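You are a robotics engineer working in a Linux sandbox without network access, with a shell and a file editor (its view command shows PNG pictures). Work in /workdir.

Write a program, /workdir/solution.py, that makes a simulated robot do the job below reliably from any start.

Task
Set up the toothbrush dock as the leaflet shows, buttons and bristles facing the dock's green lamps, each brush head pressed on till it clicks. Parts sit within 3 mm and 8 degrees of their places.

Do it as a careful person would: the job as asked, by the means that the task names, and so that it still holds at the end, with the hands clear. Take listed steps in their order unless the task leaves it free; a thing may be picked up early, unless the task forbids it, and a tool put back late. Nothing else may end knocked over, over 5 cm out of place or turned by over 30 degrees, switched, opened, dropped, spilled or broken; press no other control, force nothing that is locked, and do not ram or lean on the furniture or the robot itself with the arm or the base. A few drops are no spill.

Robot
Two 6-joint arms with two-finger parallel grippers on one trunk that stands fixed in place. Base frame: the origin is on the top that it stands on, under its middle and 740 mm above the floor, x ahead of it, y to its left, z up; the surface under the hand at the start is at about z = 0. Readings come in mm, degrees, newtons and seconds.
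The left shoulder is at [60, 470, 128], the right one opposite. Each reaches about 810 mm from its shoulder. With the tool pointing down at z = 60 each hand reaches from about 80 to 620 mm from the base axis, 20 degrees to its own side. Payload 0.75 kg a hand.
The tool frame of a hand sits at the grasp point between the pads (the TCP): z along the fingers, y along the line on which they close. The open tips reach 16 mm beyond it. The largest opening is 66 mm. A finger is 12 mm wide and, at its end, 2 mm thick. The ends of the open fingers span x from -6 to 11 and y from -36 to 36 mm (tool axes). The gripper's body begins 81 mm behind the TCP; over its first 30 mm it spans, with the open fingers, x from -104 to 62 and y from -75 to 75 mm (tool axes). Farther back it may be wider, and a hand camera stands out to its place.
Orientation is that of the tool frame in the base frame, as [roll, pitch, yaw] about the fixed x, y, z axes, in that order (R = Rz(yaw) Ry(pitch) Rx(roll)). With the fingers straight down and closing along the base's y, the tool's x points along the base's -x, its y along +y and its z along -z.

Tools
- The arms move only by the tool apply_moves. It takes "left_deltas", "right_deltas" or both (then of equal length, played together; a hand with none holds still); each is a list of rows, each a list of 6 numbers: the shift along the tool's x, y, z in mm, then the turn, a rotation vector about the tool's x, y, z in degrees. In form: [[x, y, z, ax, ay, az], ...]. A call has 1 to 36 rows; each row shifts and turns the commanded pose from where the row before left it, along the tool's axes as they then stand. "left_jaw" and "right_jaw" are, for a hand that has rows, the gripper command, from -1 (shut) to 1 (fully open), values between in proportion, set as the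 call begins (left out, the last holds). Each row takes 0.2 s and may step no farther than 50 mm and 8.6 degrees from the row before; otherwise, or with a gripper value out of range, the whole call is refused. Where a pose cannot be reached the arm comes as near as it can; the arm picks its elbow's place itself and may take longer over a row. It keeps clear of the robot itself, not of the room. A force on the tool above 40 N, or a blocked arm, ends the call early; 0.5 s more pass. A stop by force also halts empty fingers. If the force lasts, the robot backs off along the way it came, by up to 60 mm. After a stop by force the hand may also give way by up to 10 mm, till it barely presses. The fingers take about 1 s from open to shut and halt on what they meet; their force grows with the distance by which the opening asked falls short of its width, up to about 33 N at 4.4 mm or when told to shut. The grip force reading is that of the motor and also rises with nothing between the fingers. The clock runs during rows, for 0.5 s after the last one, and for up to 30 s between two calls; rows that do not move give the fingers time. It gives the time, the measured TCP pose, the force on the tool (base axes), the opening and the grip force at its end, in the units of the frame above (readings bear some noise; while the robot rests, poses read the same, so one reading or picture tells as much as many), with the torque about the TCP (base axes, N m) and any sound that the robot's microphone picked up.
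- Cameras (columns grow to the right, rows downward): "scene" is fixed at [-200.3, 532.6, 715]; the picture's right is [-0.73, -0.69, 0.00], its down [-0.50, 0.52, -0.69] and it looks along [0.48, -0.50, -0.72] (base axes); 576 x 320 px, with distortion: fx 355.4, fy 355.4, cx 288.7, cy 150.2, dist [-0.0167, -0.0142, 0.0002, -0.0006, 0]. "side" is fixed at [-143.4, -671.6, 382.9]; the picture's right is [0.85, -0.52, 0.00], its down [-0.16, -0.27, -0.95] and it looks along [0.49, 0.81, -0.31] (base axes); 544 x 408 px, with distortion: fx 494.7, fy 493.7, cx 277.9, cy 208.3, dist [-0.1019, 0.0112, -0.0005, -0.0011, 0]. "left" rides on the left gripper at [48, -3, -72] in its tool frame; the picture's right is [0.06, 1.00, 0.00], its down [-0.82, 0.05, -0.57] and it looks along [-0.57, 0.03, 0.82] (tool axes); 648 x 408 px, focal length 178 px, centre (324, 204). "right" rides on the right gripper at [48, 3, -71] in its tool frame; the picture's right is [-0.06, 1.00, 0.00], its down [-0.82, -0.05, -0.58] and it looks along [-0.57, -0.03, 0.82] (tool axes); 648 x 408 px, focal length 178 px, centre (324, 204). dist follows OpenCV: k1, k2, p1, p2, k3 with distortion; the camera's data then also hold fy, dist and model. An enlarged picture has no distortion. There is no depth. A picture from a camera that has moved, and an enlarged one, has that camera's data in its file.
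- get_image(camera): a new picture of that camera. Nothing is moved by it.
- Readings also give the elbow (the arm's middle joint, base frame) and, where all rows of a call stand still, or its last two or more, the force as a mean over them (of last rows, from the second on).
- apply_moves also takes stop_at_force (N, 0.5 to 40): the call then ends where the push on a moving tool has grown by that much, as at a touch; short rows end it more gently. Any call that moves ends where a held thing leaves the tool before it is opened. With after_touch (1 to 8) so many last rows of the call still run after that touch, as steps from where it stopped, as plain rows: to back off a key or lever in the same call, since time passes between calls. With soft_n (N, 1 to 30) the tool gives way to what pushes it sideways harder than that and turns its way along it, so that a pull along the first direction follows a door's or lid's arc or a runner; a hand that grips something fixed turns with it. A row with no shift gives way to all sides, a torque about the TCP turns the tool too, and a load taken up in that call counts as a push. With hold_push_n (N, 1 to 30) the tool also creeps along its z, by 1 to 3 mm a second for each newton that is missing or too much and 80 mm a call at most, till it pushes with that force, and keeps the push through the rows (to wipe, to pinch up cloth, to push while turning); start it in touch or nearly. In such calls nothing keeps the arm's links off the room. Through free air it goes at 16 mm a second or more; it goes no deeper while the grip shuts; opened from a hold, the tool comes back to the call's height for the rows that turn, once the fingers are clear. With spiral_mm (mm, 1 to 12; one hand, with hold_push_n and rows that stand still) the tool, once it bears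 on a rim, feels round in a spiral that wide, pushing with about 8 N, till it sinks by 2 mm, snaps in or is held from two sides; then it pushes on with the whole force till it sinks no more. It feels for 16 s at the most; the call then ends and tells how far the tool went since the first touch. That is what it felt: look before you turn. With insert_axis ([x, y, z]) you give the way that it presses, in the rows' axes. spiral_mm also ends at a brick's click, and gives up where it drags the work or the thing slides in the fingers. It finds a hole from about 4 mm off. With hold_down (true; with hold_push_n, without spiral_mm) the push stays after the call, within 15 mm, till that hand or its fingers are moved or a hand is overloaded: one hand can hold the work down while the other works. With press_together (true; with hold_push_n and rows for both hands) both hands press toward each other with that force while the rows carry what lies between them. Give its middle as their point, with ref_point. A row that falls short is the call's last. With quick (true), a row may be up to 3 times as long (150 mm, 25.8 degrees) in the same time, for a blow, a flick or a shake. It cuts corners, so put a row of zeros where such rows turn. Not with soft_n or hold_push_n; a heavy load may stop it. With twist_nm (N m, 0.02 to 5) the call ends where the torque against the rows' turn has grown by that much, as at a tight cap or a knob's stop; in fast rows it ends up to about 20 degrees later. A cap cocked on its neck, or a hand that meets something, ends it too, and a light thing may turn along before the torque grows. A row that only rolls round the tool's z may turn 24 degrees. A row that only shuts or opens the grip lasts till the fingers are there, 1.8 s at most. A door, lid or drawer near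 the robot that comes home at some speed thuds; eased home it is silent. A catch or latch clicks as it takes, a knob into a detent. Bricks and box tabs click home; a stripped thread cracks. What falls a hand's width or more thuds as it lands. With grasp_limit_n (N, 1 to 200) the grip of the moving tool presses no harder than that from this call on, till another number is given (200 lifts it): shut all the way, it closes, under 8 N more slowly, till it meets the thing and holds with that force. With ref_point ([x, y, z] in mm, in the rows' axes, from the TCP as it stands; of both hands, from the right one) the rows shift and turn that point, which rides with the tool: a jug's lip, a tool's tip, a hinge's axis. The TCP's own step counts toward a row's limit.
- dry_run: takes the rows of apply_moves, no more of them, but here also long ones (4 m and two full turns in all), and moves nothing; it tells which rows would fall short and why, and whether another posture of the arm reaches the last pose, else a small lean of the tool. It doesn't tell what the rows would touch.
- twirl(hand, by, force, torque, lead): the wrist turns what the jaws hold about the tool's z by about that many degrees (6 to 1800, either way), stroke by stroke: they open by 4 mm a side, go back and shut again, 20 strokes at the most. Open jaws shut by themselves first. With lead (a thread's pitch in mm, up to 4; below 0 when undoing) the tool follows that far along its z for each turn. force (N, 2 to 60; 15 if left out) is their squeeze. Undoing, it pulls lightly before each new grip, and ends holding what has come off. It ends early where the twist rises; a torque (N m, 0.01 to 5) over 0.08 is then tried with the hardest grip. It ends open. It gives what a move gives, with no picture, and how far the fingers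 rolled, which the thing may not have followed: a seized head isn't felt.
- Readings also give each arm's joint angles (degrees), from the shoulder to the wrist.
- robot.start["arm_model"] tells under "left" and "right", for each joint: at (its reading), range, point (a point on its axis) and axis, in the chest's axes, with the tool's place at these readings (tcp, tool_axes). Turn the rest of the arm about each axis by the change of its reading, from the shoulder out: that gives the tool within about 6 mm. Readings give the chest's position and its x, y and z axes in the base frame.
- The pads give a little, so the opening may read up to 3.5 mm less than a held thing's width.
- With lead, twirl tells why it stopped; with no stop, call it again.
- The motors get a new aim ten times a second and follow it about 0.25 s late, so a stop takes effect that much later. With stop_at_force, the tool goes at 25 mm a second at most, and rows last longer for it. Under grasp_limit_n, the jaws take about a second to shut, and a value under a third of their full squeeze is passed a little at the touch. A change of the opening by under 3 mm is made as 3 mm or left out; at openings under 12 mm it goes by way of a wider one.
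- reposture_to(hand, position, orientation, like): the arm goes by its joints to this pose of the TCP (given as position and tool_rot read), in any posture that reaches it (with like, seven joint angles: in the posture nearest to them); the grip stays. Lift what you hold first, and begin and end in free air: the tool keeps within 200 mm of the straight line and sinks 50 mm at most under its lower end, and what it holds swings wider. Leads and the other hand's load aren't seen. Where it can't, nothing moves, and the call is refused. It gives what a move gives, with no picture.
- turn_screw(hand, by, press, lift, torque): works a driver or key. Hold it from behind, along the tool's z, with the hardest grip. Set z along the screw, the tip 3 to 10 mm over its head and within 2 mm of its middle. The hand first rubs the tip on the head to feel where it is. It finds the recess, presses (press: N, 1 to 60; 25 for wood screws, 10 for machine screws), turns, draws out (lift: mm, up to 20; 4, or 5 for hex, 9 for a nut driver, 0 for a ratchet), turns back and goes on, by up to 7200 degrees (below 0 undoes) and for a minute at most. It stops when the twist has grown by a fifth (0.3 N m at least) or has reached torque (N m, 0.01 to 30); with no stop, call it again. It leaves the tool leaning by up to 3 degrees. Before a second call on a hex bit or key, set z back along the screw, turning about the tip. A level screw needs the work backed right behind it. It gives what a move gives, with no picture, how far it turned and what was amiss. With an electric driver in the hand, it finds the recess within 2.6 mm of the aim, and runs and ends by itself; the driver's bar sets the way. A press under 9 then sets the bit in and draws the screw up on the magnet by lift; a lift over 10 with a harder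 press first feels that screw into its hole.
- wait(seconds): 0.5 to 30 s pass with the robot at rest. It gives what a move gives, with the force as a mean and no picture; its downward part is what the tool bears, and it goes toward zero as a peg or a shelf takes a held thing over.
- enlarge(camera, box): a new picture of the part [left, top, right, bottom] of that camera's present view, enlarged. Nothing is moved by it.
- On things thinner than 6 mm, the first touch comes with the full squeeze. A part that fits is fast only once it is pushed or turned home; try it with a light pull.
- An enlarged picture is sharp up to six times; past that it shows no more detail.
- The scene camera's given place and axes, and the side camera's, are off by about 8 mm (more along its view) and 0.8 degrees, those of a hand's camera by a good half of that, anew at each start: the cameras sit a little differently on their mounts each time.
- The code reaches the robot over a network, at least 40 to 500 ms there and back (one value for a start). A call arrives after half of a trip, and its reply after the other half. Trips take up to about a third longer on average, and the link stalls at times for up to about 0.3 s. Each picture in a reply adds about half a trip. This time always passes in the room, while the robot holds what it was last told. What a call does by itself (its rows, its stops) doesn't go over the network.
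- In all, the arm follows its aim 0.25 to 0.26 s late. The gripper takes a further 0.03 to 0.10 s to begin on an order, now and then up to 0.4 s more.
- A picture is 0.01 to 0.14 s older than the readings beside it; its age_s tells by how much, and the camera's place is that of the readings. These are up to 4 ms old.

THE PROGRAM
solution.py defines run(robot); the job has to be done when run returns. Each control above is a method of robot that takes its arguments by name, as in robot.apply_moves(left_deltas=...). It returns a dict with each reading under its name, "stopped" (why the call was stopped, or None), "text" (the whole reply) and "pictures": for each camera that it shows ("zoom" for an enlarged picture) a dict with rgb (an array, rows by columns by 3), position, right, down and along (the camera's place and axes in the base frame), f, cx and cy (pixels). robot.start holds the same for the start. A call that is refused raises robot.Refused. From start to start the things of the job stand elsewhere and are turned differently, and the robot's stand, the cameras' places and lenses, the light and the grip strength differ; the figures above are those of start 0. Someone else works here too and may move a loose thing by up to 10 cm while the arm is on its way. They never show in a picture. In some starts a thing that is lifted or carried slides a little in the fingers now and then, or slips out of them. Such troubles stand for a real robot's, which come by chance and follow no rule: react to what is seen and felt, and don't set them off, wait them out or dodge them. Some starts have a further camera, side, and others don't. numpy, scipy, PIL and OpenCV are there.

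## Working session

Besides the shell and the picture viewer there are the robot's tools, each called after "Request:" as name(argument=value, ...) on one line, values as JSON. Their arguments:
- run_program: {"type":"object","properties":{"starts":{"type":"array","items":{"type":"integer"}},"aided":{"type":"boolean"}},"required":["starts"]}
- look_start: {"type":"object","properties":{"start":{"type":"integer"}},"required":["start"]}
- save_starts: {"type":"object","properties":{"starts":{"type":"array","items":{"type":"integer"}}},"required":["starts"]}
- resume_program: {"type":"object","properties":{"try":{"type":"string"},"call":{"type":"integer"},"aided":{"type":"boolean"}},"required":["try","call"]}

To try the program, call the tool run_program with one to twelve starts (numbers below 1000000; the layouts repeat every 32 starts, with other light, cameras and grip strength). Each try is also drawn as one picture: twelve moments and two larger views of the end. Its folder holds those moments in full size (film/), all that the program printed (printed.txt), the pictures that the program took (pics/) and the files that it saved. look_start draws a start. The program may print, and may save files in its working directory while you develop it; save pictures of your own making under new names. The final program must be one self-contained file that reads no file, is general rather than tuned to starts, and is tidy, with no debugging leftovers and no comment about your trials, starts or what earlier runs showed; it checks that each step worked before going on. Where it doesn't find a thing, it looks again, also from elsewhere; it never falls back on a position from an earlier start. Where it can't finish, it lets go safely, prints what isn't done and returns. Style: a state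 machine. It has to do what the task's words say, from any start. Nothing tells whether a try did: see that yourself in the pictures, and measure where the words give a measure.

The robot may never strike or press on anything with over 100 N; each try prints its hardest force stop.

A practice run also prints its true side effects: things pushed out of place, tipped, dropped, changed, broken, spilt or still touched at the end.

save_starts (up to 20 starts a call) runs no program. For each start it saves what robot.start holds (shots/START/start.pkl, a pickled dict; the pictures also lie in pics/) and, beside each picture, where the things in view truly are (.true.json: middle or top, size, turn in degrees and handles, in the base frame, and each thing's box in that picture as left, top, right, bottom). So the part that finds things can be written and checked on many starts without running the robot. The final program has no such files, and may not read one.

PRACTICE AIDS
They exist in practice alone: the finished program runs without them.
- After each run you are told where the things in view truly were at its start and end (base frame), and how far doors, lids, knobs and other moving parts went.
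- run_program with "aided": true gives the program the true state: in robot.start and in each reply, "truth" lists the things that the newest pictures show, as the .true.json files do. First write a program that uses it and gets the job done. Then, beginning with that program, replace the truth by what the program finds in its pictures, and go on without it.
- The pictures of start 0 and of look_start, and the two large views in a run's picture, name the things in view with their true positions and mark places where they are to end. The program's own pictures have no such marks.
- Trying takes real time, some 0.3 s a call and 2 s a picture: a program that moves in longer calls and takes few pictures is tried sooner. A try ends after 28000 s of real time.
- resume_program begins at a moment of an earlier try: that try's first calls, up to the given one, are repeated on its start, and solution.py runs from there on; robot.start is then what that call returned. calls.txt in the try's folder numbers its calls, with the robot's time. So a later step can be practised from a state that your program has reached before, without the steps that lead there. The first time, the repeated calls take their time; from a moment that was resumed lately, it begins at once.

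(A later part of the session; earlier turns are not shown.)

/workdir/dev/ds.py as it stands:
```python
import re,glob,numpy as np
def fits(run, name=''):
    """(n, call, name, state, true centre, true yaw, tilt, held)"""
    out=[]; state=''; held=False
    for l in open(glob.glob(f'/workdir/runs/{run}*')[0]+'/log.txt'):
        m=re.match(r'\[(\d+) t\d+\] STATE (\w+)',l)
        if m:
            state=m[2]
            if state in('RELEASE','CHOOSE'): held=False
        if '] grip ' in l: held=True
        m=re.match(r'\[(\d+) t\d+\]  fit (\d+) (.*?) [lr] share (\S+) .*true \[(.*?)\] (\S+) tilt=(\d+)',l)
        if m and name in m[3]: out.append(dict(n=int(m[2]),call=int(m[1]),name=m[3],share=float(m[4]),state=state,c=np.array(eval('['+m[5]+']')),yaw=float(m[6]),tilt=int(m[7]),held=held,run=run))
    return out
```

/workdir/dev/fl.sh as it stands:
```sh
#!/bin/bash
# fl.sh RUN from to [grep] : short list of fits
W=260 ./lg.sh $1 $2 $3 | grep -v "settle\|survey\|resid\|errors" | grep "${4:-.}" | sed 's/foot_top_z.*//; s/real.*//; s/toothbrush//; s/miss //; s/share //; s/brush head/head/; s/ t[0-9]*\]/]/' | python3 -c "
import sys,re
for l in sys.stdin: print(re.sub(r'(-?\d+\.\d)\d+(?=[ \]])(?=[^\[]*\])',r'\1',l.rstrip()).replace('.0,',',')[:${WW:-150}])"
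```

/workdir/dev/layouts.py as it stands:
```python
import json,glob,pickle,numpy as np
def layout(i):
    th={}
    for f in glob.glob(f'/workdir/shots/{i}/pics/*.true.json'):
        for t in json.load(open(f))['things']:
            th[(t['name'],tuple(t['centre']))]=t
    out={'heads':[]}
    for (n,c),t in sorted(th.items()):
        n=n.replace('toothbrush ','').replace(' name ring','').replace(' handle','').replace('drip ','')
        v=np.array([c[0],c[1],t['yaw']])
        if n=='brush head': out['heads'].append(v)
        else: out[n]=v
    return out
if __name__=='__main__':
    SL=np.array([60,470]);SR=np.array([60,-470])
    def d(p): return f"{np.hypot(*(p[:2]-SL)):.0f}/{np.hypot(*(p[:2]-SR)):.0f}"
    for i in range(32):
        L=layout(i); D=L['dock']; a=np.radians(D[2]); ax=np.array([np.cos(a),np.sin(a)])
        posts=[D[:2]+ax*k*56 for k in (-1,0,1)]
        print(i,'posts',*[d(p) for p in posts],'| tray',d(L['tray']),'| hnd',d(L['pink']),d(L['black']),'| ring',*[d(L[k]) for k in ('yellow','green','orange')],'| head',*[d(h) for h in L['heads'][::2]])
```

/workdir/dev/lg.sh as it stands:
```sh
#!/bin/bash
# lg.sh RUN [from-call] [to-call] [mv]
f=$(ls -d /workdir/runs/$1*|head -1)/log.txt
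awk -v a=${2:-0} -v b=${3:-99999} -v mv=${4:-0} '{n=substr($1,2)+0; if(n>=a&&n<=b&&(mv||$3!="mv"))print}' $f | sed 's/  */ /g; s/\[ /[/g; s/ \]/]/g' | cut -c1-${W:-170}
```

View /tmp/a.png

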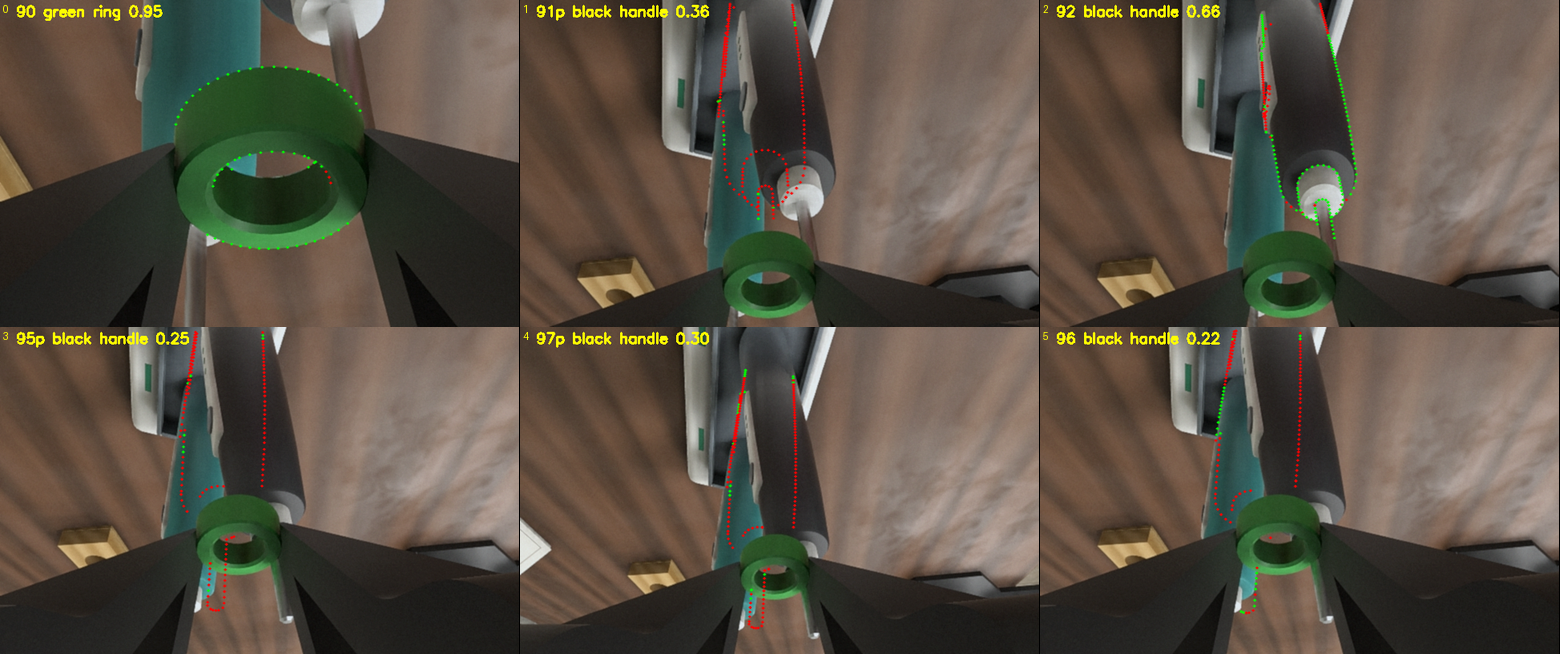

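```bash
cd /workdir/dev; for r in 022_start5 022_start7 022_start4 022_start0; do for s in l r; do echo -n "$r $s: "; W=200 ./lg.sh $r 0 9999 1 | grep " mv $s " | python3 -c "
import sys,re
o=[]
for l in sys.stdin:
    m=re.search(r'mv \w (\d+) \[(.*?)\] err \[(.*?)\]',l)
    if int(m[1])>=10: o.append(float(m[3].split()[1]))
print(' '.join(f'{x:.1f}' for x in o[:42]))"; done; done; W=200 ./lg.sh 022_start5 100 200 | grep "judge\|fit.*black" | cut -c1-170
```

```text
022_start5 l: -1.0 -0.9 5.2 -0.4 0.3 -0.5 0.2 0.1 0.1 -1.3 0.0 0.3 -0.4 -1.1 -0.7 -1.0 -1.2 -0.8 -1.1 -1.9 -0.6 -0.3 0.3 -0.4 -0.9 -0.3 -0.2 -0.1 -0.6 -0.6 -0.5 -0.5 -0.5 -0.5 -0.4 -0.6 -0.6 -0.6 0.0 0.3 -0.9 -0.5
022_start5 r: -0.7 -0.8 -0.4 -2.0 0.4 -0.5 0.6 -0.7 -0.8 0.1 -0.7 -0.8 0.0 -0.1 0.3
022_start7 l: -0.8 -0.9 -0.8 0.4 -1.4 0.2 0.3 0.5 -0.4 -1.0 0.3 -0.8 -0.9 -0.6 -1.0 -1.8 -0.7 0.5 -1.0 -0.4 10.7 -0.8 -0.8 0.3 -0.8 -0.2 -1.1 -0.3 0.7 -0.3 1.0 -0.5 -0.4 -0.7 4.8 -0.4 -1.7 -0.1 0.6 -0.6 1.8 0.1
022_start7 r: -1.2 -1.1 -1.0 -1.3 -0.1 -0.9 0.2 -1.0 0.3 -0.4 -3.1 -1.1 0.2 -1.4 -0.8 0.3 -1.1 0.3 -1.2 0.4 -1.1 0.5 -0.7 0.5 -0.6 -0.8 0.2 -0.7 -0.7 0.6 -0.7 -1.0 0.2 -0.0
022_start4 l: -0.6 -0.0 -1.6 0.2 -0.9 0.3 -0.7 0.3 -0.7 -1.3 -0.9 0.1 -1.2 0.3 -0.8 -0.1 0.4 -0.7 0.1 -1.2 -1.3 0.4 -1.2 -0.7 -0.2 -0.8 -0.4 0.6 0.5 0.4 -0.0 -0.8 -3.8 -0.7 -0.6 -0.8 -0.2 -0.4 1.1 -1.2 -0.6 -1.4
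022_start4 r: -1.6 -1.0 0.1 -0.8 0.0 -1.0 -1.3 -0.9 -0.1 -0.7 -0.7 -0.1 -0.7 0.0 -0.8 0.0 0.2 -0.8 -0.9 0.4 -0.6 -0.9 0.4
022_start0 l: -0.5 -1.2 -1.4 0.2 -0.0 0.2 0.1 -0.7 -0.8 0.2 -1.2 -0.3 -0.3 -1.5 -0.5 0.4 -1.8 -0.6 -1.4 -0.7 0.2 -0.8 -1.1 0.1 -1.0 0.1 -0.9 1.6 -1.8 0.0 -0.6 1.4 -1.0 0.0 -0.9 0.1 -0.8 0.0 -0.8 1.9 -1.4 0.0
022_start0 r: 1.2 -0.7 -0.9 -0.2 -1.6 0.2 -0.6 0.5 -0.3 -0.4 -0.1 -0.9 -0.6 0.7 -0.8 -1.2 -1.1 0.6 -0.5 -1.0 0.3 -1.0 -0.8 0.2 -0.6 -0.8 -1.9 0.1 -0.9 0.1 -1.2 -0.9 0.1 -1.1 -0.4 0.2 -0.9 -0.9 -0.5 0.1 -2.7 0.3
[108 t226] judge drip tray [-0.91 -0.81 -0.11 -0.31 0.13 0.18] True 0.0
[110 t231] fit 38 black handle l share 0.70 n 166 miss 0.40 sur 1.7 f 865 moved [-0.51 -4.26 -0.98 0.16 -0.07 -0.45] true [472.0, 442.0, 93.0] -115 tilt=0 foot_top_z=[5.0
[113 t235] fit 39 black handle l share 0.79 n 186 miss 0.41 sur 1.0 f 372 moved [0.24 -0.06 -0.9 0.11 -0.04 0.18] true [472.0, 442.0, 93.0] -115 tilt=0 foot_top_z=[5.0, 1
[115 t238] fit 40 black handle l share 0.80 n 189 miss 0.41 sur 1.0 f 376 moved [-0.16 -0.15 -0.86 0.11 -0.03 0.11] true [472.0, 442.0, 93.0] -115 tilt=0 foot_top_z=[5.0,
[118 t243] fit 41 black handle l share 0.75 n 180 miss 0.38 sur 1.0 f 354 moved [1.21 0.14 -0.11 -0.09 -0.65 0.01] true [470.0, 442.0, 137.0] -115 tilt=1 foot_top_z=[49.0
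[118 t243] fit 42 black handle l share 0.76 n 182 miss 0.40 sur 0.4 f 354 moved [1.22 0.13 -0.14 -0.1 -0.66 -0.] true [470.0, 442.0, 137.0] -115 tilt=1 foot_top_z=[49.0, 
[120 t250] fit 43 black handle l share 0.82 n 197 miss 0.41 sur 1.4 f 354 moved [-0.23 0.2 -0.24 0.06 0.11 -1.8] true [264.0, 100.0, 156.0] 63 tilt=1 foot_top_z=[68.0, 24
[120 t250] fit 44 black handle l share 0.82 n 196 miss 0.40 sur 0.5 f 354 moved [-0.17 0.18 -0.25 0.05 0.09 -2.29] true [264.0, 100.0, 156.0] 63 tilt=1 foot_top_z=[68.0, 
[127 t260] fit 46 black handle l share 0.85 n 202 miss 0.39 sur 0.3 f 357 moved [-0.05 -0.2 0.02 -0.09 0.04 -0.43] true [263.0, 98.0, 134.0] 65 tilt=0 foot_top_z=[47.0, 2
[127 t260] fit 47 black handle l share 0.85 n 202 miss 0.39 sur 0.1 f 357 moved [-0.04 -0.2 0.02 -0.09 0.04 -0.54] true [263.0, 98.0, 134.0] 65 tilt=0 foot_top_z=[47.0, 2
[131 t266] fit 49 black handle l share 0.84 n 200 miss 0.40 sur 0.0 f 356 moved [-0.03 0.02 -0. 0.01 0.01 -0.05] true [264.0, 97.0, 134.0] 65 tilt=0 foot_top_z=[47.0, 222
[131 t266] fit 50 black handle l share 0.84 n 200 miss 0.40 sur 0.0 f 356 moved [-0.03 0.02 -0.01 0.01 0.01 -0.06] true [264.0, 97.0, 134.0] 65 tilt=0 foot_top_z=[47.0, 2
[138 t276] fit 52 black handle l share 0.85 n 205 miss 0.41 sur 0.6 f 820 moved [0.15 -0.04 -0.93 0.1 0.12 -0.07] true [264.0, 98.0, 116.0] 65 tilt=0 foot_top_z=[28.0, 20
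[140 t280] fit 53 black handle l share 0.87 n 210 miss 0.36 sur 0.6 f 536 moved [0.86 0.15 -0.75 -0.42 0.08 -1.02] true [264.0, 98.0, 116.0] 65 tilt=0 foot_top_z=[28.0, 2
[140 t280] fit 54 black handle l share 0.88 n 212 miss 0.39 sur 0.1 f 536 moved [0.01 -0.02 -0.09 -0.03 -0.01 -0.03] true [264.0, 98.0, 116.0] 65 tilt=0 foot_top_z=[28.0,
[141 t280] judge black handle [-0.02 -0.13 -1.58 -0.45 0.16 -1.06] True -1.06
[169 t337] judge pink handle [0.86 -0.78 0.23 -0.36 -0.12 -1.55] True -1.55
[197 t383] judge teal handle [-0.16 0.32 -1.83 -0.73 -0.15 -0.63] True -0.63
```

```bash
cd /workdir/dev; cat m2_shape.py; cat t21.py; cat ed.py; cat build.py
```

```text
from m1_kin import *  # BUILD-DROP
from scipy.spatial import ConvexHull  # BUILD-TOP
# ---------------------------------------------------------------- shapes

WHITE, BLACK, SLATE, STEEL, WOOD, PINK, TEAL, YELLOW, GREEN, ORANGE, LAMP, BUTTON, SHADED = range(13)


def box_corners(size, centre):
    signs = np.array([[a, b, c] for a in (-1, 1) for b in (-1, 1) for c in (-1, 1)])
    return signs * np.asarray(size, float) / 2 + centre


class Shape:
    """A rigid thing: the outlines that it shows to a camera and the solids that block a view."""

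    def __init__(self, plain=False):
        self.plain = plain               # of one colour, so that only its outer contour shows
        self.edges = np.zeros((0, 15))   # point, tangent, two face normals, fillet radius, stuff, marking
        self.skin = np.zeros((0, 9))     # round surfaces: centre, axis, radius, slope, stuff
        self.hulls, self.cones, self.corners = [], [], np.zeros((0, 3))
        self.bore = None                 # radius, lower and upper end of a hole along z
        self.cover = self                # the shape with which it hides other things

    def _add(self, p, t, n1, n2, fillet, stuff, marking):
        cols = [np.broadcast_to(np.asarray(v, float), p.shape) for v in (p, unit(t), unit(n1), unit(n2))]
        self.edges = np.vstack([self.edges, np.hstack(cols + [np.tile([fillet, stuff, marking], (len(p), 1))])])
        return self

    def line(self, a, b, n1, n2, stuff, gap, fillet=0.0, marking=False):
        """Edge between two faces; a marking lies on face n1 and has its outside towards n2."""
        a, b = np.asarray(a, float), np.asarray(b, float)
        n = max(2, int(round(np.linalg.norm(b - a) / gap)))
        return self._add(a + np.outer((np.arange(n) + 0.5) / n, b - a), b - a, n1, n2, fillet, stuff, marking)

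    def circle(self, radius, z, n1, n2, stuff, count, fillet=0.0, marking=False, frame=EYE):
        """Round edge about the frame's z; its face normals are given as (radial, axial)."""
        a = (np.arange(count) + 0.5) * 2 * np.pi / count
        R = frame[:3, :3]
        out, axis = np.column_stack([np.cos(a), np.sin(a), 0 * a]) @ R.T, R[:, 2]
        return self._add(frame[:3, 3] + radius * out + z * axis, np.cross(axis, out),
                         n1[0] * out + n1[1] * axis, n2[0] * out + n2[1] * axis, fillet, stuff, marking)

    def patch(self, size, frame, stuff, gap, hollow=False):
        """Rectangular marking in the frame's x-y plane; a hollow one has the stuff around it."""
        pts = carry(frame, [[a * size[0] / 2, b * size[1] / 2, 0] for a, b in ((-1, -1), (1, -1), (1, 1), (-1, 1))])
        for a, b in zip(pts, np.roll(pts, -1, 0)):
            self.line(a, b, frame[:3, 2], np.cross(a - b if hollow else b - a, frame[:3, 2]), stuff, gap, marking=True)
        return self

    def solid(self, points):
        planes = np.unique(ConvexHull(points).equations.round(5), axis=0)
        self.hulls.append(planes)
        self.corners = np.vstack([self.corners, points])
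        return self

    def box(self, size, centre, stuff, gap, fillet=0.0, solid=True):
        half, axes = np.asarray(size, float) / 2 - fillet, np.eye(3)
        for k in range(3):
            i, j = (k + 1) % 3, (k + 2) % 3
            for si in (-1, 1):
                for sj in (-1, 1):
                    mid = np.asarray(centre) + si * half[i] * axes[i] + sj * half[j] * axes[j]
                    self.line(mid - half[k] * axes[k], mid + half[k] * axes[k], si * axes[i], sj * axes[j], stuff, gap, fillet)
        if solid:
            self.solid(box_corners(np.asarray(size) - 0.6 * fillet, centre))
        return self

    def turned(self, profile, stuff, gap, count=24, frame=EYE, solid=True):
        """Body of revolution about the frame's z; the profile runs upwards as (radius, z)."""
        profile = np.asarray(profile, float)
        normals = [(0, -1)] + [tuple(unit([z1 - z0, r0 - r1])) for (r0, z0), (r1, z1) in zip(profile, profile[1:])] + [(0, 1)]
        for (r, z), n1, n2 in zip(profile, normals, normals[1:]):
            self.circle(r, z, n1, n2, stuff, count, frame=frame)
            self.corners = np.vstack([self.corners, carry(frame, box_corners((2 * r, 2 * r, 0), (0, 0, z))[::2])])
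        for (r0, z0), (r1, z1) in zip(profile, profile[1:]):
            n = int(round((z1 - z0) / gap))
            for k in (np.arange(n) + 0.5) / max(n, 1):
                centre = carry(frame, (0, 0, z0 + k * (z1 - z0)))
                self.skin = np.vstack([self.skin, np.r_[centre, frame[:3, 2], r0 + k * (r1 - r0), (r1 - r0) / (z1 - z0), stuff]])
            if solid:
                self.cones.append((inv(frame), r0, z0, r1, z1))
        return self

    def outline(self, eye):
        """Points of the visible outline, the outward normals of their sight planes, and the stuff inside."""
        p, t, n1, n2 = (self.edges[:, k:k + 3] for k in (0, 3, 6, 9))
        fillet, stuff, marking = self.edges[:, 12:].T
        v = eye - p
        v = v - t * (v * t).sum(1, keepdims=True)
        dist, v = np.linalg.norm(v, axis=1), unit(v)
        m = np.cross(t, v)
        m *= np.where((m * np.where(marking[:, None] > 0, n2, n1 + n2)).sum(1) < 0, -1, 1)[:, None]
        sine = np.clip(fillet / np.maximum(dist, 1e-6), 0, 1)
        m = m * np.sqrt(1 - sine ** 2)[:, None] + v * sine[:, None]
        f1, f2 = (v * n1).sum(1) - sine, (v * n2).sum(1) - sine
        seen = np.where(marking > 0, f1 > 0.08, f1 * f2 < 0)
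        points, normals, stuffs = [(p + fillet[:, None] * m)[seen]], [m[seen]], [stuff[seen]]
        if len(self.skin):
            c, axis, r, slope = self.skin[:, :3], self.skin[:, 3:6], self.skin[:, 6], self.skin[:, 7]
            along = ((eye - c) * axis).sum(1)
            aside = eye - c - axis * along[:, None]
            cosine = (r + slope * along) / np.maximum(np.linalg.norm(aside, axis=1), 1e-6)
            seen, cosine = np.abs(cosine) < 0.95, np.clip(cosine, -1, 1)[:, None]
            for sign in (-1, 1):
                out = unit(aside) * cosine + sign * np.cross(axis, unit(aside)) * np.sqrt(1 - cosine ** 2)
                points.append((c + r[:, None] * out)[seen])
                normals.append(unit(out - slope[:, None] * axis)[seen])
                stuffs.append(self.skin[seen, 8])
        points, normals, stuffs = np.vstack(points), np.vstack(normals), np.concatenate(stuffs).astype(int)
        depth = -200.0 if self.plain else 1.5
        free = ~self.blocks(eye, points + 0.35 * normals + depth * unit(eye - points), -0.1)
        return points[free], normals[free], stuffs[free]

    def blocks(self, eye, points, margin):
        """Which lines of sight from the eye to these points pass through the thing, grown by a margin."""
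        hit = np.zeros(len(points), bool)
        for planes in self.hulls:
            start, rate = planes[:, :3] @ eye + planes[:, 3] - margin, (points - eye) @ planes[:, :3].T
            cut = -start / np.where(np.abs(rate) < 1e-9, 1e-9, rate)
            hit |= np.where(rate < -1e-9, cut, 0).max(1, initial=0) < np.where(rate >= -1e-9, cut, 1).min(1, initial=1)
        for back, r0, z0, r1, z1 in self.cones:
            e = carry(back, eye)
            d = carry(back, points) - e
            dz = np.where(np.abs(d[:, 2]) < 1e-9, 1e-9, d[:, 2])
            grow = max(margin, 0)
            ta, tb = (z0 - grow - e[2]) / dz, (z1 + grow - e[2]) / dz
            lo, hi = np.maximum(np.minimum(ta, tb), 0), np.minimum(np.maximum(ta, tb), 1)
            k = (r1 - r0) / (z1 - z0 + 2 * grow)
            ra, rb = r0 + margin + k * (e[2] - z0 + grow), k * dz
            A, B = d[:, 0] ** 2 + d[:, 1] ** 2 - rb ** 2, d[:, :2] @ e[:2] - ra * rb
            nearest = np.clip(-B / np.where(np.abs(A) < 1e-9, 1e-9, A), lo, hi)
            depth = np.min([A * t * t + 2 * B * t for t in (lo, hi, nearest)], 0) + e[0] ** 2 + e[1] ** 2 - ra ** 2
            hit |= (lo < hi) & (depth < 0)
        if self.bore:
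            d = points - eye
            ends = eye + d * np.clip((np.array(self.bore[1:])[:, None] - eye[2]) / (d[:, 2] + 1e-9), 0, 1)[..., None]
            hit &= np.linalg.norm(ends[..., :2], axis=-1).max(0) > self.bore[0] - margin
        return hit


class Stack:
    """Shapes that sit fast on each other, each with its pose, seen as one."""

    def __init__(self, pieces):
        self.pieces = pieces

    def outline(self, eye):
        found = []
        for shape, T in self.pieces:
            points, normals, stuffs = shape.outline(carry(inv(T), eye))
            points, normals = carry(T, points), normals @ T[:3, :3].T
            free, lifted = np.ones(len(points), bool), points + 0.35 * normals + 1.5 * unit(eye - points)
            for other, place in self.pieces:
                if other is not shape:
                    free &= ~other.blocks(carry(inv(place), eye), carry(inv(place), lifted), 0.2)
            found.append((points[free], normals[free], stuffs[free]))
        return [np.concatenate(column) for column in zip(*found)]
import sys,copy
from vf import *
from ds import fits
def cut(shape,z):
    s=copy.copy(shape); s.skin=s.skin[s.skin[:,2]>z]; s.edges=s.edges[(s.edges[:,2]>z)|(s.edges[:,13]!=BLACK)]; return s
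for run in ('021_start0','021_start4','021_start5','021_start7','022_start0','022_start4','022_start5','022_start7'):
    last=None; k=0
    for f in fits(run,'black handle'):
        if not f['held'] or f['tilt'] or f['call']==last or f['c'][2]==116 or k>1: continue
        last=f['call']; d=load(run,f['n']); k+=1
        if d.get('riders'): continue
        out=[]
        T=upright(*carry(d['fit'],(0,0,110))[:2],d['fit'][2,3],f['yaw'])
        for z in (-1,60,80,100):
            g=fit_pose(d['pics'],cut(d['thing'].shape,z),T,moved_spread(pose((0,0,110)),spread_of(1.5,1.5,1.5,1.5,1.5,2)),d['occ'])
            out.append(np.r_[(g.T[:2,3]-carry(g.T,(0,0,110))[:2]),g.share].round(1))
        print(run,f['n'],*out)
def sub(f,a,b,n=1):
    f='/workdir/dev/'+f; s=open(f).read(); assert s.count(a)>=1,(f,a); assert n==0 or s.count(a)==n,(f,a,s.count(a)); open(f,'w').write(s.replace(a,b))
import sys,re
final='final' in sys.argv; extra=[a for a in sys.argv[1:] if a.endswith('.py')]
mods=['m1_kin','m2_shape','m3_edge','m4_parts','m5_arm','m6_space','m7_eyes','m8_job']
top,body=[],[]
for m in mods:
    for l in open(f'/workdir/dev/{m}.py').read().rstrip().split('\n')+['','']:
        if l.endswith('# BUILD-DROP') or (final and l.endswith('# DEV')): continue
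        if l.endswith('# BUILD-TOP'): top.append(l.replace('  # BUILD-TOP','')); continue
        body.append(l)
top=sorted(set(top),key=lambda l:('scipy' in l,'enum' not in l and 'contextlib' not in l,l))
head=open('/workdir/dev/head.txt').read()
src=head+'\n'.join(top)+'\n\n'+'\n'.join(body).rstrip()+'\n'
if not final:
    src=src.replace('    Job(robot).run()','    Job(_Spy(robot)).run()')+'\n'+open('/workdir/dev/dev_trace.py').read()
    for a in sys.argv[1:]:
        if '@' in a:
            import glob
            r,n=a.split('@'); src+=f"\ndef run(robot): _resume(robot, '{glob.glob('/workdir/runs/'+r+'*')[0]}/st/{n}.pkl')\n"
    for e in extra: src+='\n'+open('/workdir/dev/'+e).read()
else: src=src.replace(' as trouble:',':')
compile(src,'solution.py','exec'); open('/workdir/solution.py','w').write(src); print(len(src.splitlines()),'lines')
```

```bash
cd /workdir/dev; WW=170 ./fl.sh 022_start7 170 300 "teal\|judge\|PLAN" | grep -v STATE | head -60
```

```text
[198] judge pink handle [-0.3 -0.9 0.3 -0.3 0.1 1.0] True 1.03
[198] PLAN teal handle left cost 3.2 lean 0 q [-9. -2. 111. -1. 68. 14.] spot None
[200] fit 85 teal handle l 0.78 n 161 0.39 sur 1.9 f 820 moved [-3.5 -2.9 -1.2 0.2 -0.1 -0.0] true [391, 422, 93.0] -71 tilt=0
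[203] fit 86 teal handle l 0.82 n 169 0.47 sur 1.7 f 263 moved [-0.1 -0.7 -1.4 0.0 -0.0 -0.0] true [391, 422, 93.0] -71 tilt=0
[206] fit 87 teal handle l 0.81 n 167 0.47 sur 1.5 f 276 moved [0.2 0.0 -1.3 -0.0 -0.0 -0.2] true [391, 422, 93.0] -71 tilt=0
[209] fit 88 teal handle l 0.71 n 152 0.46 sur 1.1 f 261 moved [1.5 0.7 -0.3 0.1 -0.6 0.0] true [388, 423, 138.0] -71 tilt=1
[209] fit 89 teal handle l 0.71 n 151 0.46 sur 0.4 f 261 moved [1.5 0.8 -0.3 0.1 -0.6 0.5] true [388, 423, 138.0] -71 tilt=1
[212] fit 90 teal handle l 0.73 n 155 0.53 sur 0.2 f 266 moved [0.3 0.3 0.0 0.1 -0.1 0.0] true [427, 165, 155.0] 44 tilt=2
[212] fit 91 teal handle l 0.73 n 156 0.53 sur 0.1 f 266 moved [0.3 0.3 0.0 0.1 -0.1 0.0] true [427, 165, 155.0] 44 tilt=2
[218] fit 93 teal handle l 0.88 n 188 0.42 sur 1.4 f 266 moved [-2.0 -2.5 0.0 -1.3 1.1 0.1] true [428, 190, 134.0] 44 tilt=2
[218] fit 94 teal handle l 0.88 n 188 0.42 sur 0.3 f 266 moved [-2.0 -2.5 0.0 -1.3 1.1 0.4] true [428, 190, 134.0] 44 tilt=2
[222] fit 96 teal handle l 0.88 n 187 0.50 sur 0.3 f 259 moved [-0.0 -0.0 -0.2 -0.0 0.0 0.2] true [428, 191, 134.0] 44 tilt=0
[222] fit 97 teal handle l 0.86 n 185 0.47 sur 0.1 f 259 moved [-0.0 -0.0 -0.0 -0.0 0.0 0.4] true [428, 191, 134.0] 44 tilt=0
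[229] fit 99 teal handle l 0.85 n 186 0.39 sur 0.3 f 732 moved [0.4 -0.3 0.0 -0.1 0.0 -0.1] true [428, 191, 116.0] 44 tilt=0
[231] fit 100 teal handle l 0.78 n 172 0.67 sur 3.8 f 925 moved [2.8 -9.8 11.8 -0.1 -0.0 -179.7] true [428, 191, 116.0] 44 tilt=0
[233] fit 101 teal handle l 0.91 n 203 0.43 sur 3.4 f 494 moved [1.6 -10.0 -9.8 -0.0 -0.1 178.6] true [428, 191, 116.0] 44 tilt=0
[236] fit 102 teal handle r 1.00 n 11 0.62 sur 0.4 f 588 moved [-0.8 1.8 -0.0 0.2 0.0 0.] true [428, 191, 116.0] 44 tilt=0
[238] fit 103 teal handle r 0.91 n 10 0.09 sur 0.1 f 603 moved [-0.1 0.5 -0. 0.0 0.0 0.0] true [428, 191, 116.0] 44 tilt=0
[241] fit 104 teal handle l 0.87 n 189 0.53 sur 0.7 f 712 moved [-1.9 -1.0 -1.8 0.1 -0.1 1.] true [428, 191, 116.0] 44 tilt=0
[244] fit 105 teal handle l 0.88 n 193 0.52 sur 0.5 f 500 moved [1.7 0.8 0.9 0.2 -0. -0.6] true [428, 191, 116.0] 44 tilt=0
[245] judge teal handle [1.9 -9.7 11.2 0.2 0.2 179.9] False 0.0
[245] PLAN teal handle left cost 3.7 lean 10 q [-39. 16. 81. 4. 72. -33.] spot None
[247] fit 107 teal handle l 0.38 n 90 0.68 sur 4.5 f 622 moved [2.8 -11.9 -0.8 -1.3 -1.2 0.3] true [428, 191, 116.0] 44 tilt=0
[247] fit 108 teal handle l 0.75 n 159 0.44 sur 4.6 f 622 moved [1.9 -11.3 -11.1 -0.0 0.2 2.1] true [428, 191, 116.0] 44 tilt=0
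[251] fit 109 teal handle l 0.69 n 148 0.52 sur 1.3 f 248 moved [0.8 0.1 -0.9 -0.1 -0.2 0.1] true [428, 191, 116.0] 44 tilt=0
[255] fit 111 teal handle l 0.69 n 150 0.46 sur 1.9 f 238 moved [-1.4 3.7 0.0 2.0 0.7 0.3] true [426, 192, 157.0] 43 tilt=1
[255] fit 112 teal handle l 0.70 n 151 0.47 sur 0.6 f 238 moved [-1.5 3.8 0.0 2.0 0.7 1.0] true [426, 192, 157.0] 43 tilt=1
[257] fit 113 teal handle l 0.65 n 141 0.46 sur 0.3 f 243 moved [-0.4 0.0 0.0 0.0 0.1 -0.1] true [425, 192, 156.0] -139 tilt=2
[257] fit 114 teal handle l 0.66 n 142 0.46 sur 1.1 f 243 moved [-0.4 0.0 0.0 0. 0.2 -5.2] true [425, 192, 156.0] -139 tilt=2
[262] fit 116 teal handle l 0.75 n 163 0.49 sur 0.3 f 243 moved [0.2 0.0 -0.1 -0.0 -0.1 0.1] true [428, 191, 134.0] -139 tilt=0
[262] fit 117 teal handle l 0.76 n 167 0.48 sur 0.4 f 243 moved [0.2 0. -0.0 -0.0 -0.1 2.1] true [428, 191, 134.0] -139 tilt=0
[265] fit 119 teal handle l 0.73 n 158 0.46 sur 0.2 f 243 moved [-0.0 -0.0 0.1 0.0 0.0 0.1] true [428, 191, 133.0] -139 tilt=0
[265] fit 120 teal handle l 0.72 n 159 0.45 sur 0.4 f 243 moved [-0.0 -0.0 0.1 0.0 0.0 1.8] true [428, 191, 133.0] -139 tilt=0
[272] fit 122 teal handle l 0.74 n 160 0.29 sur 0.7 f 616 moved [0.2 -0.7 -0.9 -0.2 -0.0 0.3] true [428, 191, 116.0] -139 tilt=0
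[275] fit 123 teal handle l 0.85 n 162 0.36 sur 0.2 f 459 moved [-0.3 0.1 -0.4 0.2 -0.0 -179.9] true [428, 191, 116.0] -139 tilt=0
[278] fit 124 teal handle l 0.90 n 194 0.40 sur 0.9 f 506 moved [0.2 -0.2 1.2 -0.2 -0.2 -2.9] true [428, 191, 116.0] -139 tilt=0
[278] fit 125 teal handle l 0.90 n 196 0.41 sur 1.2 f 506 moved [0.0 0.0 0.0 0.0 -0.0 7.1] true [428, 191, 116.0] -139 tilt=0
[281] fit 126 teal handle r 1.00 n 59 0.56 sur 1.1 f 508 moved [-1.7 -1.7 -2.0 -0.7 0. -0.1] true [428, 191, 116.0] -139 tilt=0
[283] fit 127 teal handle r 1.00 n 12 0.59 sur 0.4 f 415 moved [0.4 -0.3 -0.0 -0.2 -0.1 0.0] true [428, 191, 116.0] -139 tilt=0
[286] fit 128 teal handle l 0.92 n 205 0.45 sur 1.0 f 495 moved [1.2 1.6 2.9 0.3 0. 1.4] true [428, 191, 116.0] -139 tilt=0
[289] fit 129 teal handle l 0.95 n 190 0.40 sur 0.6 f 674 moved [-0.8 0.5 1.1 0.3 0.2 1.1] true [428, 191, 116.0] -139 tilt=0
[290] judge teal handle [-0.2 0.5 -0.9 0.0 0.4 176.5] False 176.52
[290] PLAN teal handle left cost 3.9 lean 0 q [-37. 21. 77. -1. 80. -26.] spot None
[292] fit 131 teal handle l 0.86 n 182 0.41 sur 0.7 f 791 moved [0.1 -1.4 0.0 0.2 -0.1 0.4] true [428, 191, 116.0] -139 tilt=0
[296] fit 132 teal handle l 0.84 n 178 0.50 sur 0.9 f 269 moved [0.4 -0.3 -0.6 0.1 -0.1 -0.1] true [428, 191, 116.0] -139 tilt=0
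[300] fit 134 teal handle l 0.82 n 180 0.45 sur 1.6 f 262 moved [-0.6 2.7 0.3 1.5 0.2 -0.0] true [427, 193, 159.0] -139 tilt=0
[300] fit 135 teal handle l 0.82 n 180 0.45 sur 0.5 f 262 moved [-0.6 2.7 0.3 1.5 0.2 -0.0] true [427, 193, 159.0] -139 tilt=0
```

```bash
cd /workdir/dev; python3 vf.py 022_start7 99 100 101 102 104 105 && echo ok
```

```text
ok
```

View /tmp/a.png

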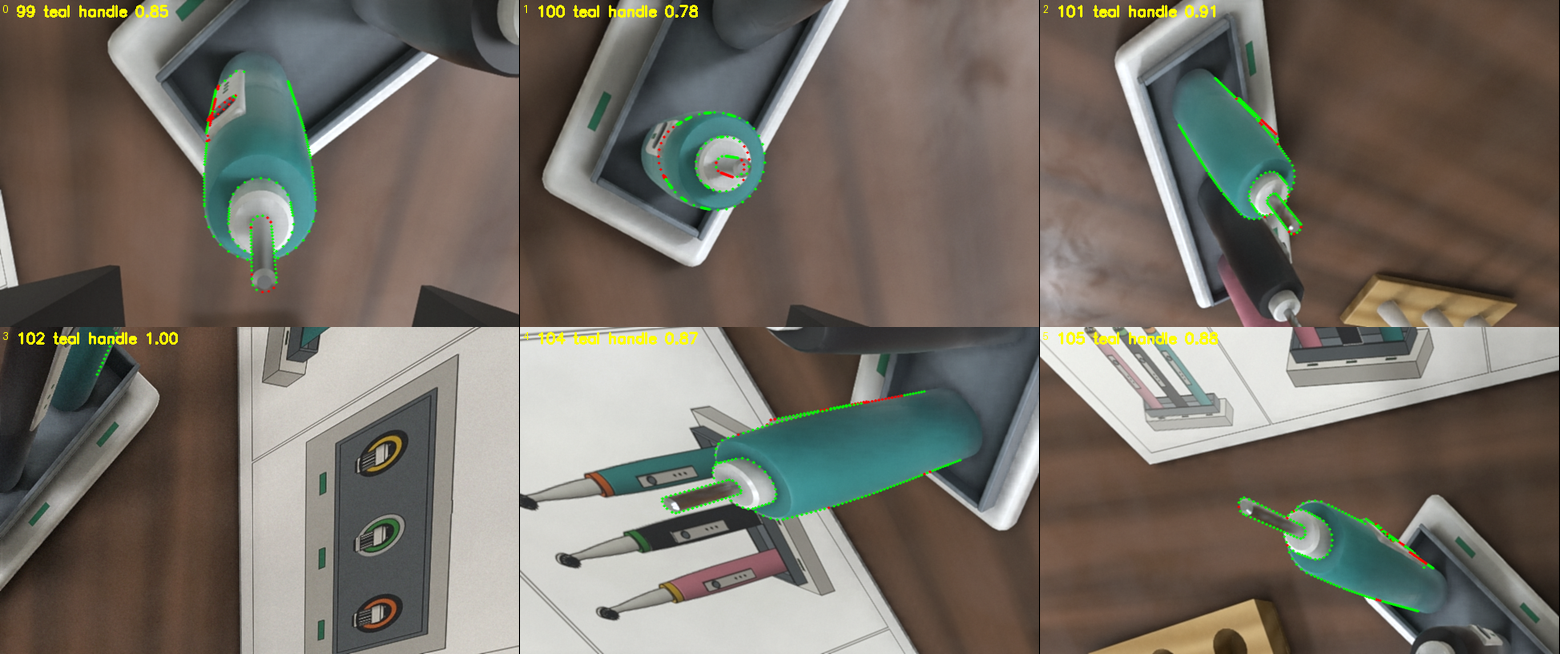

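```bash
cd /workdir/dev; for r in 022_start5 022_start7 022_start4 022_start0 021_start5; do W=230 ./lg.sh $r 0 130 | grep "leaflet" | sed 's/foot_top.*//'; done
```

```text
[49 t105] guesses leaflet [(0.56, array([708., 46., 0., 0., 0., -78.])), (0.48, array([781., 29., 0., 0., 0., -82.])), (0.37, array([659., -10., 0., -0., -0., -106.]))]
[52 t118] fit 9 leaflet l share 0.36 n 36 miss 0.82 sur 1.7 f 239 moved [-0.61 11.67 0.82 0.34 0.2 4.13] true [632.0, 13.0, 133.0] -98 tilt=0 
[81 t183] survey leaflet [719.7 48.7 0.8] -73.9 0.4 off [87.1 35.1] 24.1
[48 t93] guesses leaflet [(1.35, array([638., 205., 0., 0., 0., -86.])), (1.09, array([650., 277., 0., 0., 0., -86.])), (0.7, array([625., 353., 0., 0., 0., -82.]))]
[51 t104] fit 9 leaflet l share 0.63 n 81 miss 0.30 sur 0.8 f 178 moved [-5.44 -1.04 -0.16 -0.29 0.13 -0.93] true [640.0, 200.0, 133.0] -88 tilt=0 
[80 t167] survey leaflet [636.3 209.9 -0.2] -86.9 0.3 off [-3. 9.7] 1.1
[47 t79] guesses leaflet [(1.46, array([566., 92., 0., 0., 0., -90.])), (0.99, array([566., 207., 0., -0., -0., -94.])), (0.74, array([637., 167., 0., 0., 0., -54.]))]
[49 t83] fit 9 leaflet l share 0.47 n 63 miss 0.34 sur 1.4 f 178 moved [-6.69 -9.31 0.09 -0.34 -0.01 -1.22] true [560.0, 96.0, 133.0] -91 tilt=0 
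[76 t138] survey leaflet [556.6 98.7 0.1] -91.2 0.3 off [-2.6 2.7] -0.2
[49 t94] guesses leaflet [(1.27, array([528., -38., 0., 0., 0., -78.])), (0.86, array([842., 368., 0., 0., 0., -90.])), (0.57, array([841., 293., 0., 0., 0., -82.]))]
[51 t102] fit 9 leaflet r share 0.59 n 60 miss 0.25 sur 0.8 f 178 moved [5.43 -3.18 -0.55 -0.17 -0.06 1.92] true [530.0, -45.0, 133.0] -76 tilt=0 
[77 t156] survey leaflet [526.5 -44.3 -0.5] -76.1 0.2 off [-3.2 0.9] -0.1
[48 t102] guesses leaflet [(0.56, array([706., 67., 0., 0., 0., -70.])), (0.5, array([782., 32., 0., 0., 0., -90.])), (0.48, array([614., 20., 0., 0., 0., -90.]))]
[51 t113] fit 9 leaflet l share 0.32 n 34 miss 0.54 sur 2.5 f 233 moved [22.95 -9.31 2. 0.08 -0.37 -4.48] true [632.0, 13.0, 133.0] -98 tilt=0 
[78 t175] survey leaflet [705. 41.8 2.] -74.5 0.4 off [72.6 29.5] 23.5
```

```bash
cd /workdir/dev; python3 vf.py 022_start5 9 && cp /tmp/a.png /tmp/b.png; ls ../runs/022_start5/pics | head -30; python3 - <<'E'
import cv2,glob,numpy as np
fs=sorted(glob.glob('/workdir/runs/022_start5/pics/*.png'))
ims=[cv2.imread(f) for f in fs if ('left' in f or 'right' in f)][:10]
print([f.split('/')[-1] for f in fs if ('left' in f or 'right' in f)][:10])
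ims=ims[-6:]+[cv2.imread('/tmp/b.png')]
ims=[cv2.resize(i,(486,306)) for i in ims]+[np.zeros((306,486,3),np.uint8)]*2
cv2.imwrite('/tmp/a.png',np.vstack([np.hstack(ims[k:k+3]) for k in (0,3,6)]))
E
python3 -c "
from layouts import *
for i in range(32):
    L=layout(i); 
    x=[t for t in (L if isinstance(L,list) else L.values()) if 'leaflet' in t['name']][0]; print(i,x['centre'][:2],x['yaw'],end=' | ')
"
```

```text
000_left.json
000_left.png
000_right.json
000_right.png
000_scene.json
000_scene.png
000_side.json
000_side.png
006_left.json
006_left.png
008_zoom.json
008_zoom.png
011_zoom.json
011_zoom.png
015_right.json
015_right.png
017_zoom.json
017_zoom.png
020_zoom.json
020_zoom.png
024_left.json
024_left.png
026_left.json
026_left.png
029_left.json
029_left.png
033_right.json
033_right.png
035_right.json
035_right.png
['000_left.png', '000_right.png', '006_left.png', '015_right.png', '024_left.png', '026_left.png', '029_left.png', '033_right.png', '035_right.png', '038_right.png']Traceback (most recent call last):
  File "<string>", line 5, in <module>
    x=[t for t in (L if isinstance(L,list) else L.values()) if 'leaflet' in t['name']][0]; print(i,x['centre'][:2],x['yaw'],end=' | ')
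                                                                            ~^^^^^^^^
TypeError: list indices must be integers or slices, not str
```

View /tmp/a.png

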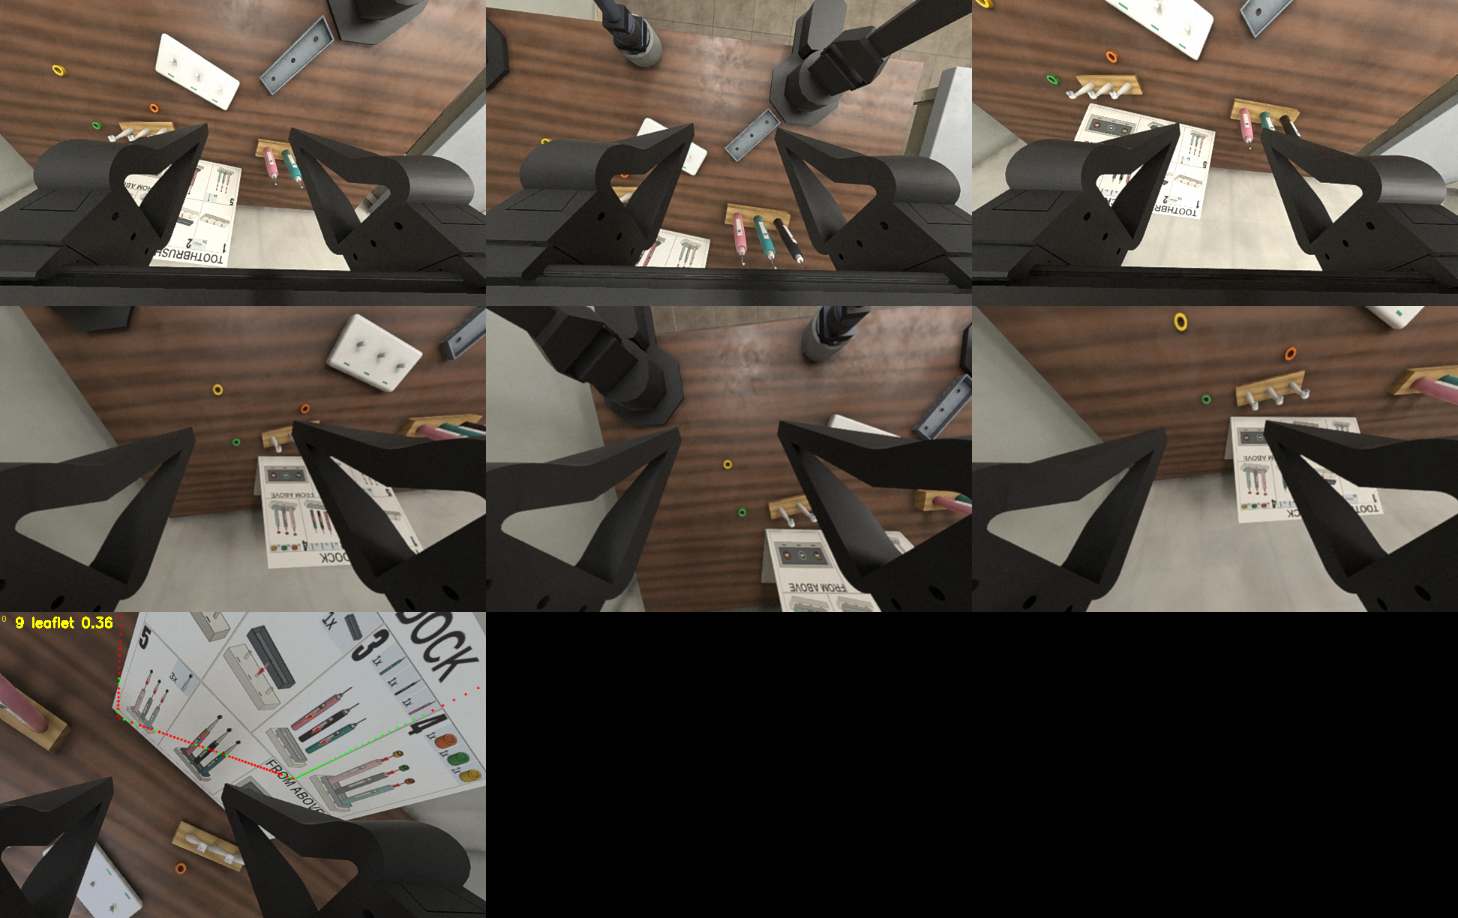

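```bash
cd /workdir/dev; cat layouts.py; ls ../shots | wc -l; ls ../shots/5 ../shots/5/pics
```

```text
import json,glob,pickle,numpy as np
def layout(i):
    th={}
    for f in glob.glob(f'/workdir/shots/{i}/pics/*.true.json'):
        for t in json.load(open(f))['things']:
            th[(t['name'],tuple(t['centre']))]=t
    out={'heads':[]}
    for (n,c),t in sorted(th.items()):
        n=n.replace('toothbrush ','').replace(' name ring','').replace(' handle','').replace('drip ','')
        v=np.array([c[0],c[1],t['yaw']])
        if n=='brush head': out['heads'].append(v)
        else: out[n]=v
    return out
if __name__=='__main__':
    SL=np.array([60,470]);SR=np.array([60,-470])
    def d(p): return f"{np.hypot(*(p[:2]-SL)):.0f}/{np.hypot(*(p[:2]-SR)):.0f}"
    for i in range(32):
        L=layout(i); D=L['dock']; a=np.radians(D[2]); ax=np.array([np.cos(a),np.sin(a)])
        posts=[D[:2]+ax*k*56 for k in (-1,0,1)]
        print(i,'posts',*[d(p) for p in posts],'| tray',d(L['tray']),'| hnd',d(L['pink']),d(L['black']),'| ring',*[d(L[k]) for k in ('yellow','green','orange')],'| head',*[d(h) for h in L['heads'][::2]])
32
../shots/5:
pics
start.pkl

../shots/5/pics:
000_left.json
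000_left.png
000_left.true.json
000_right.json
000_right.png
000_right.true.json
000_scene.json
000_scene.png
000_scene.true.json
000_side.json
000_side.png
000_side.true.json
```

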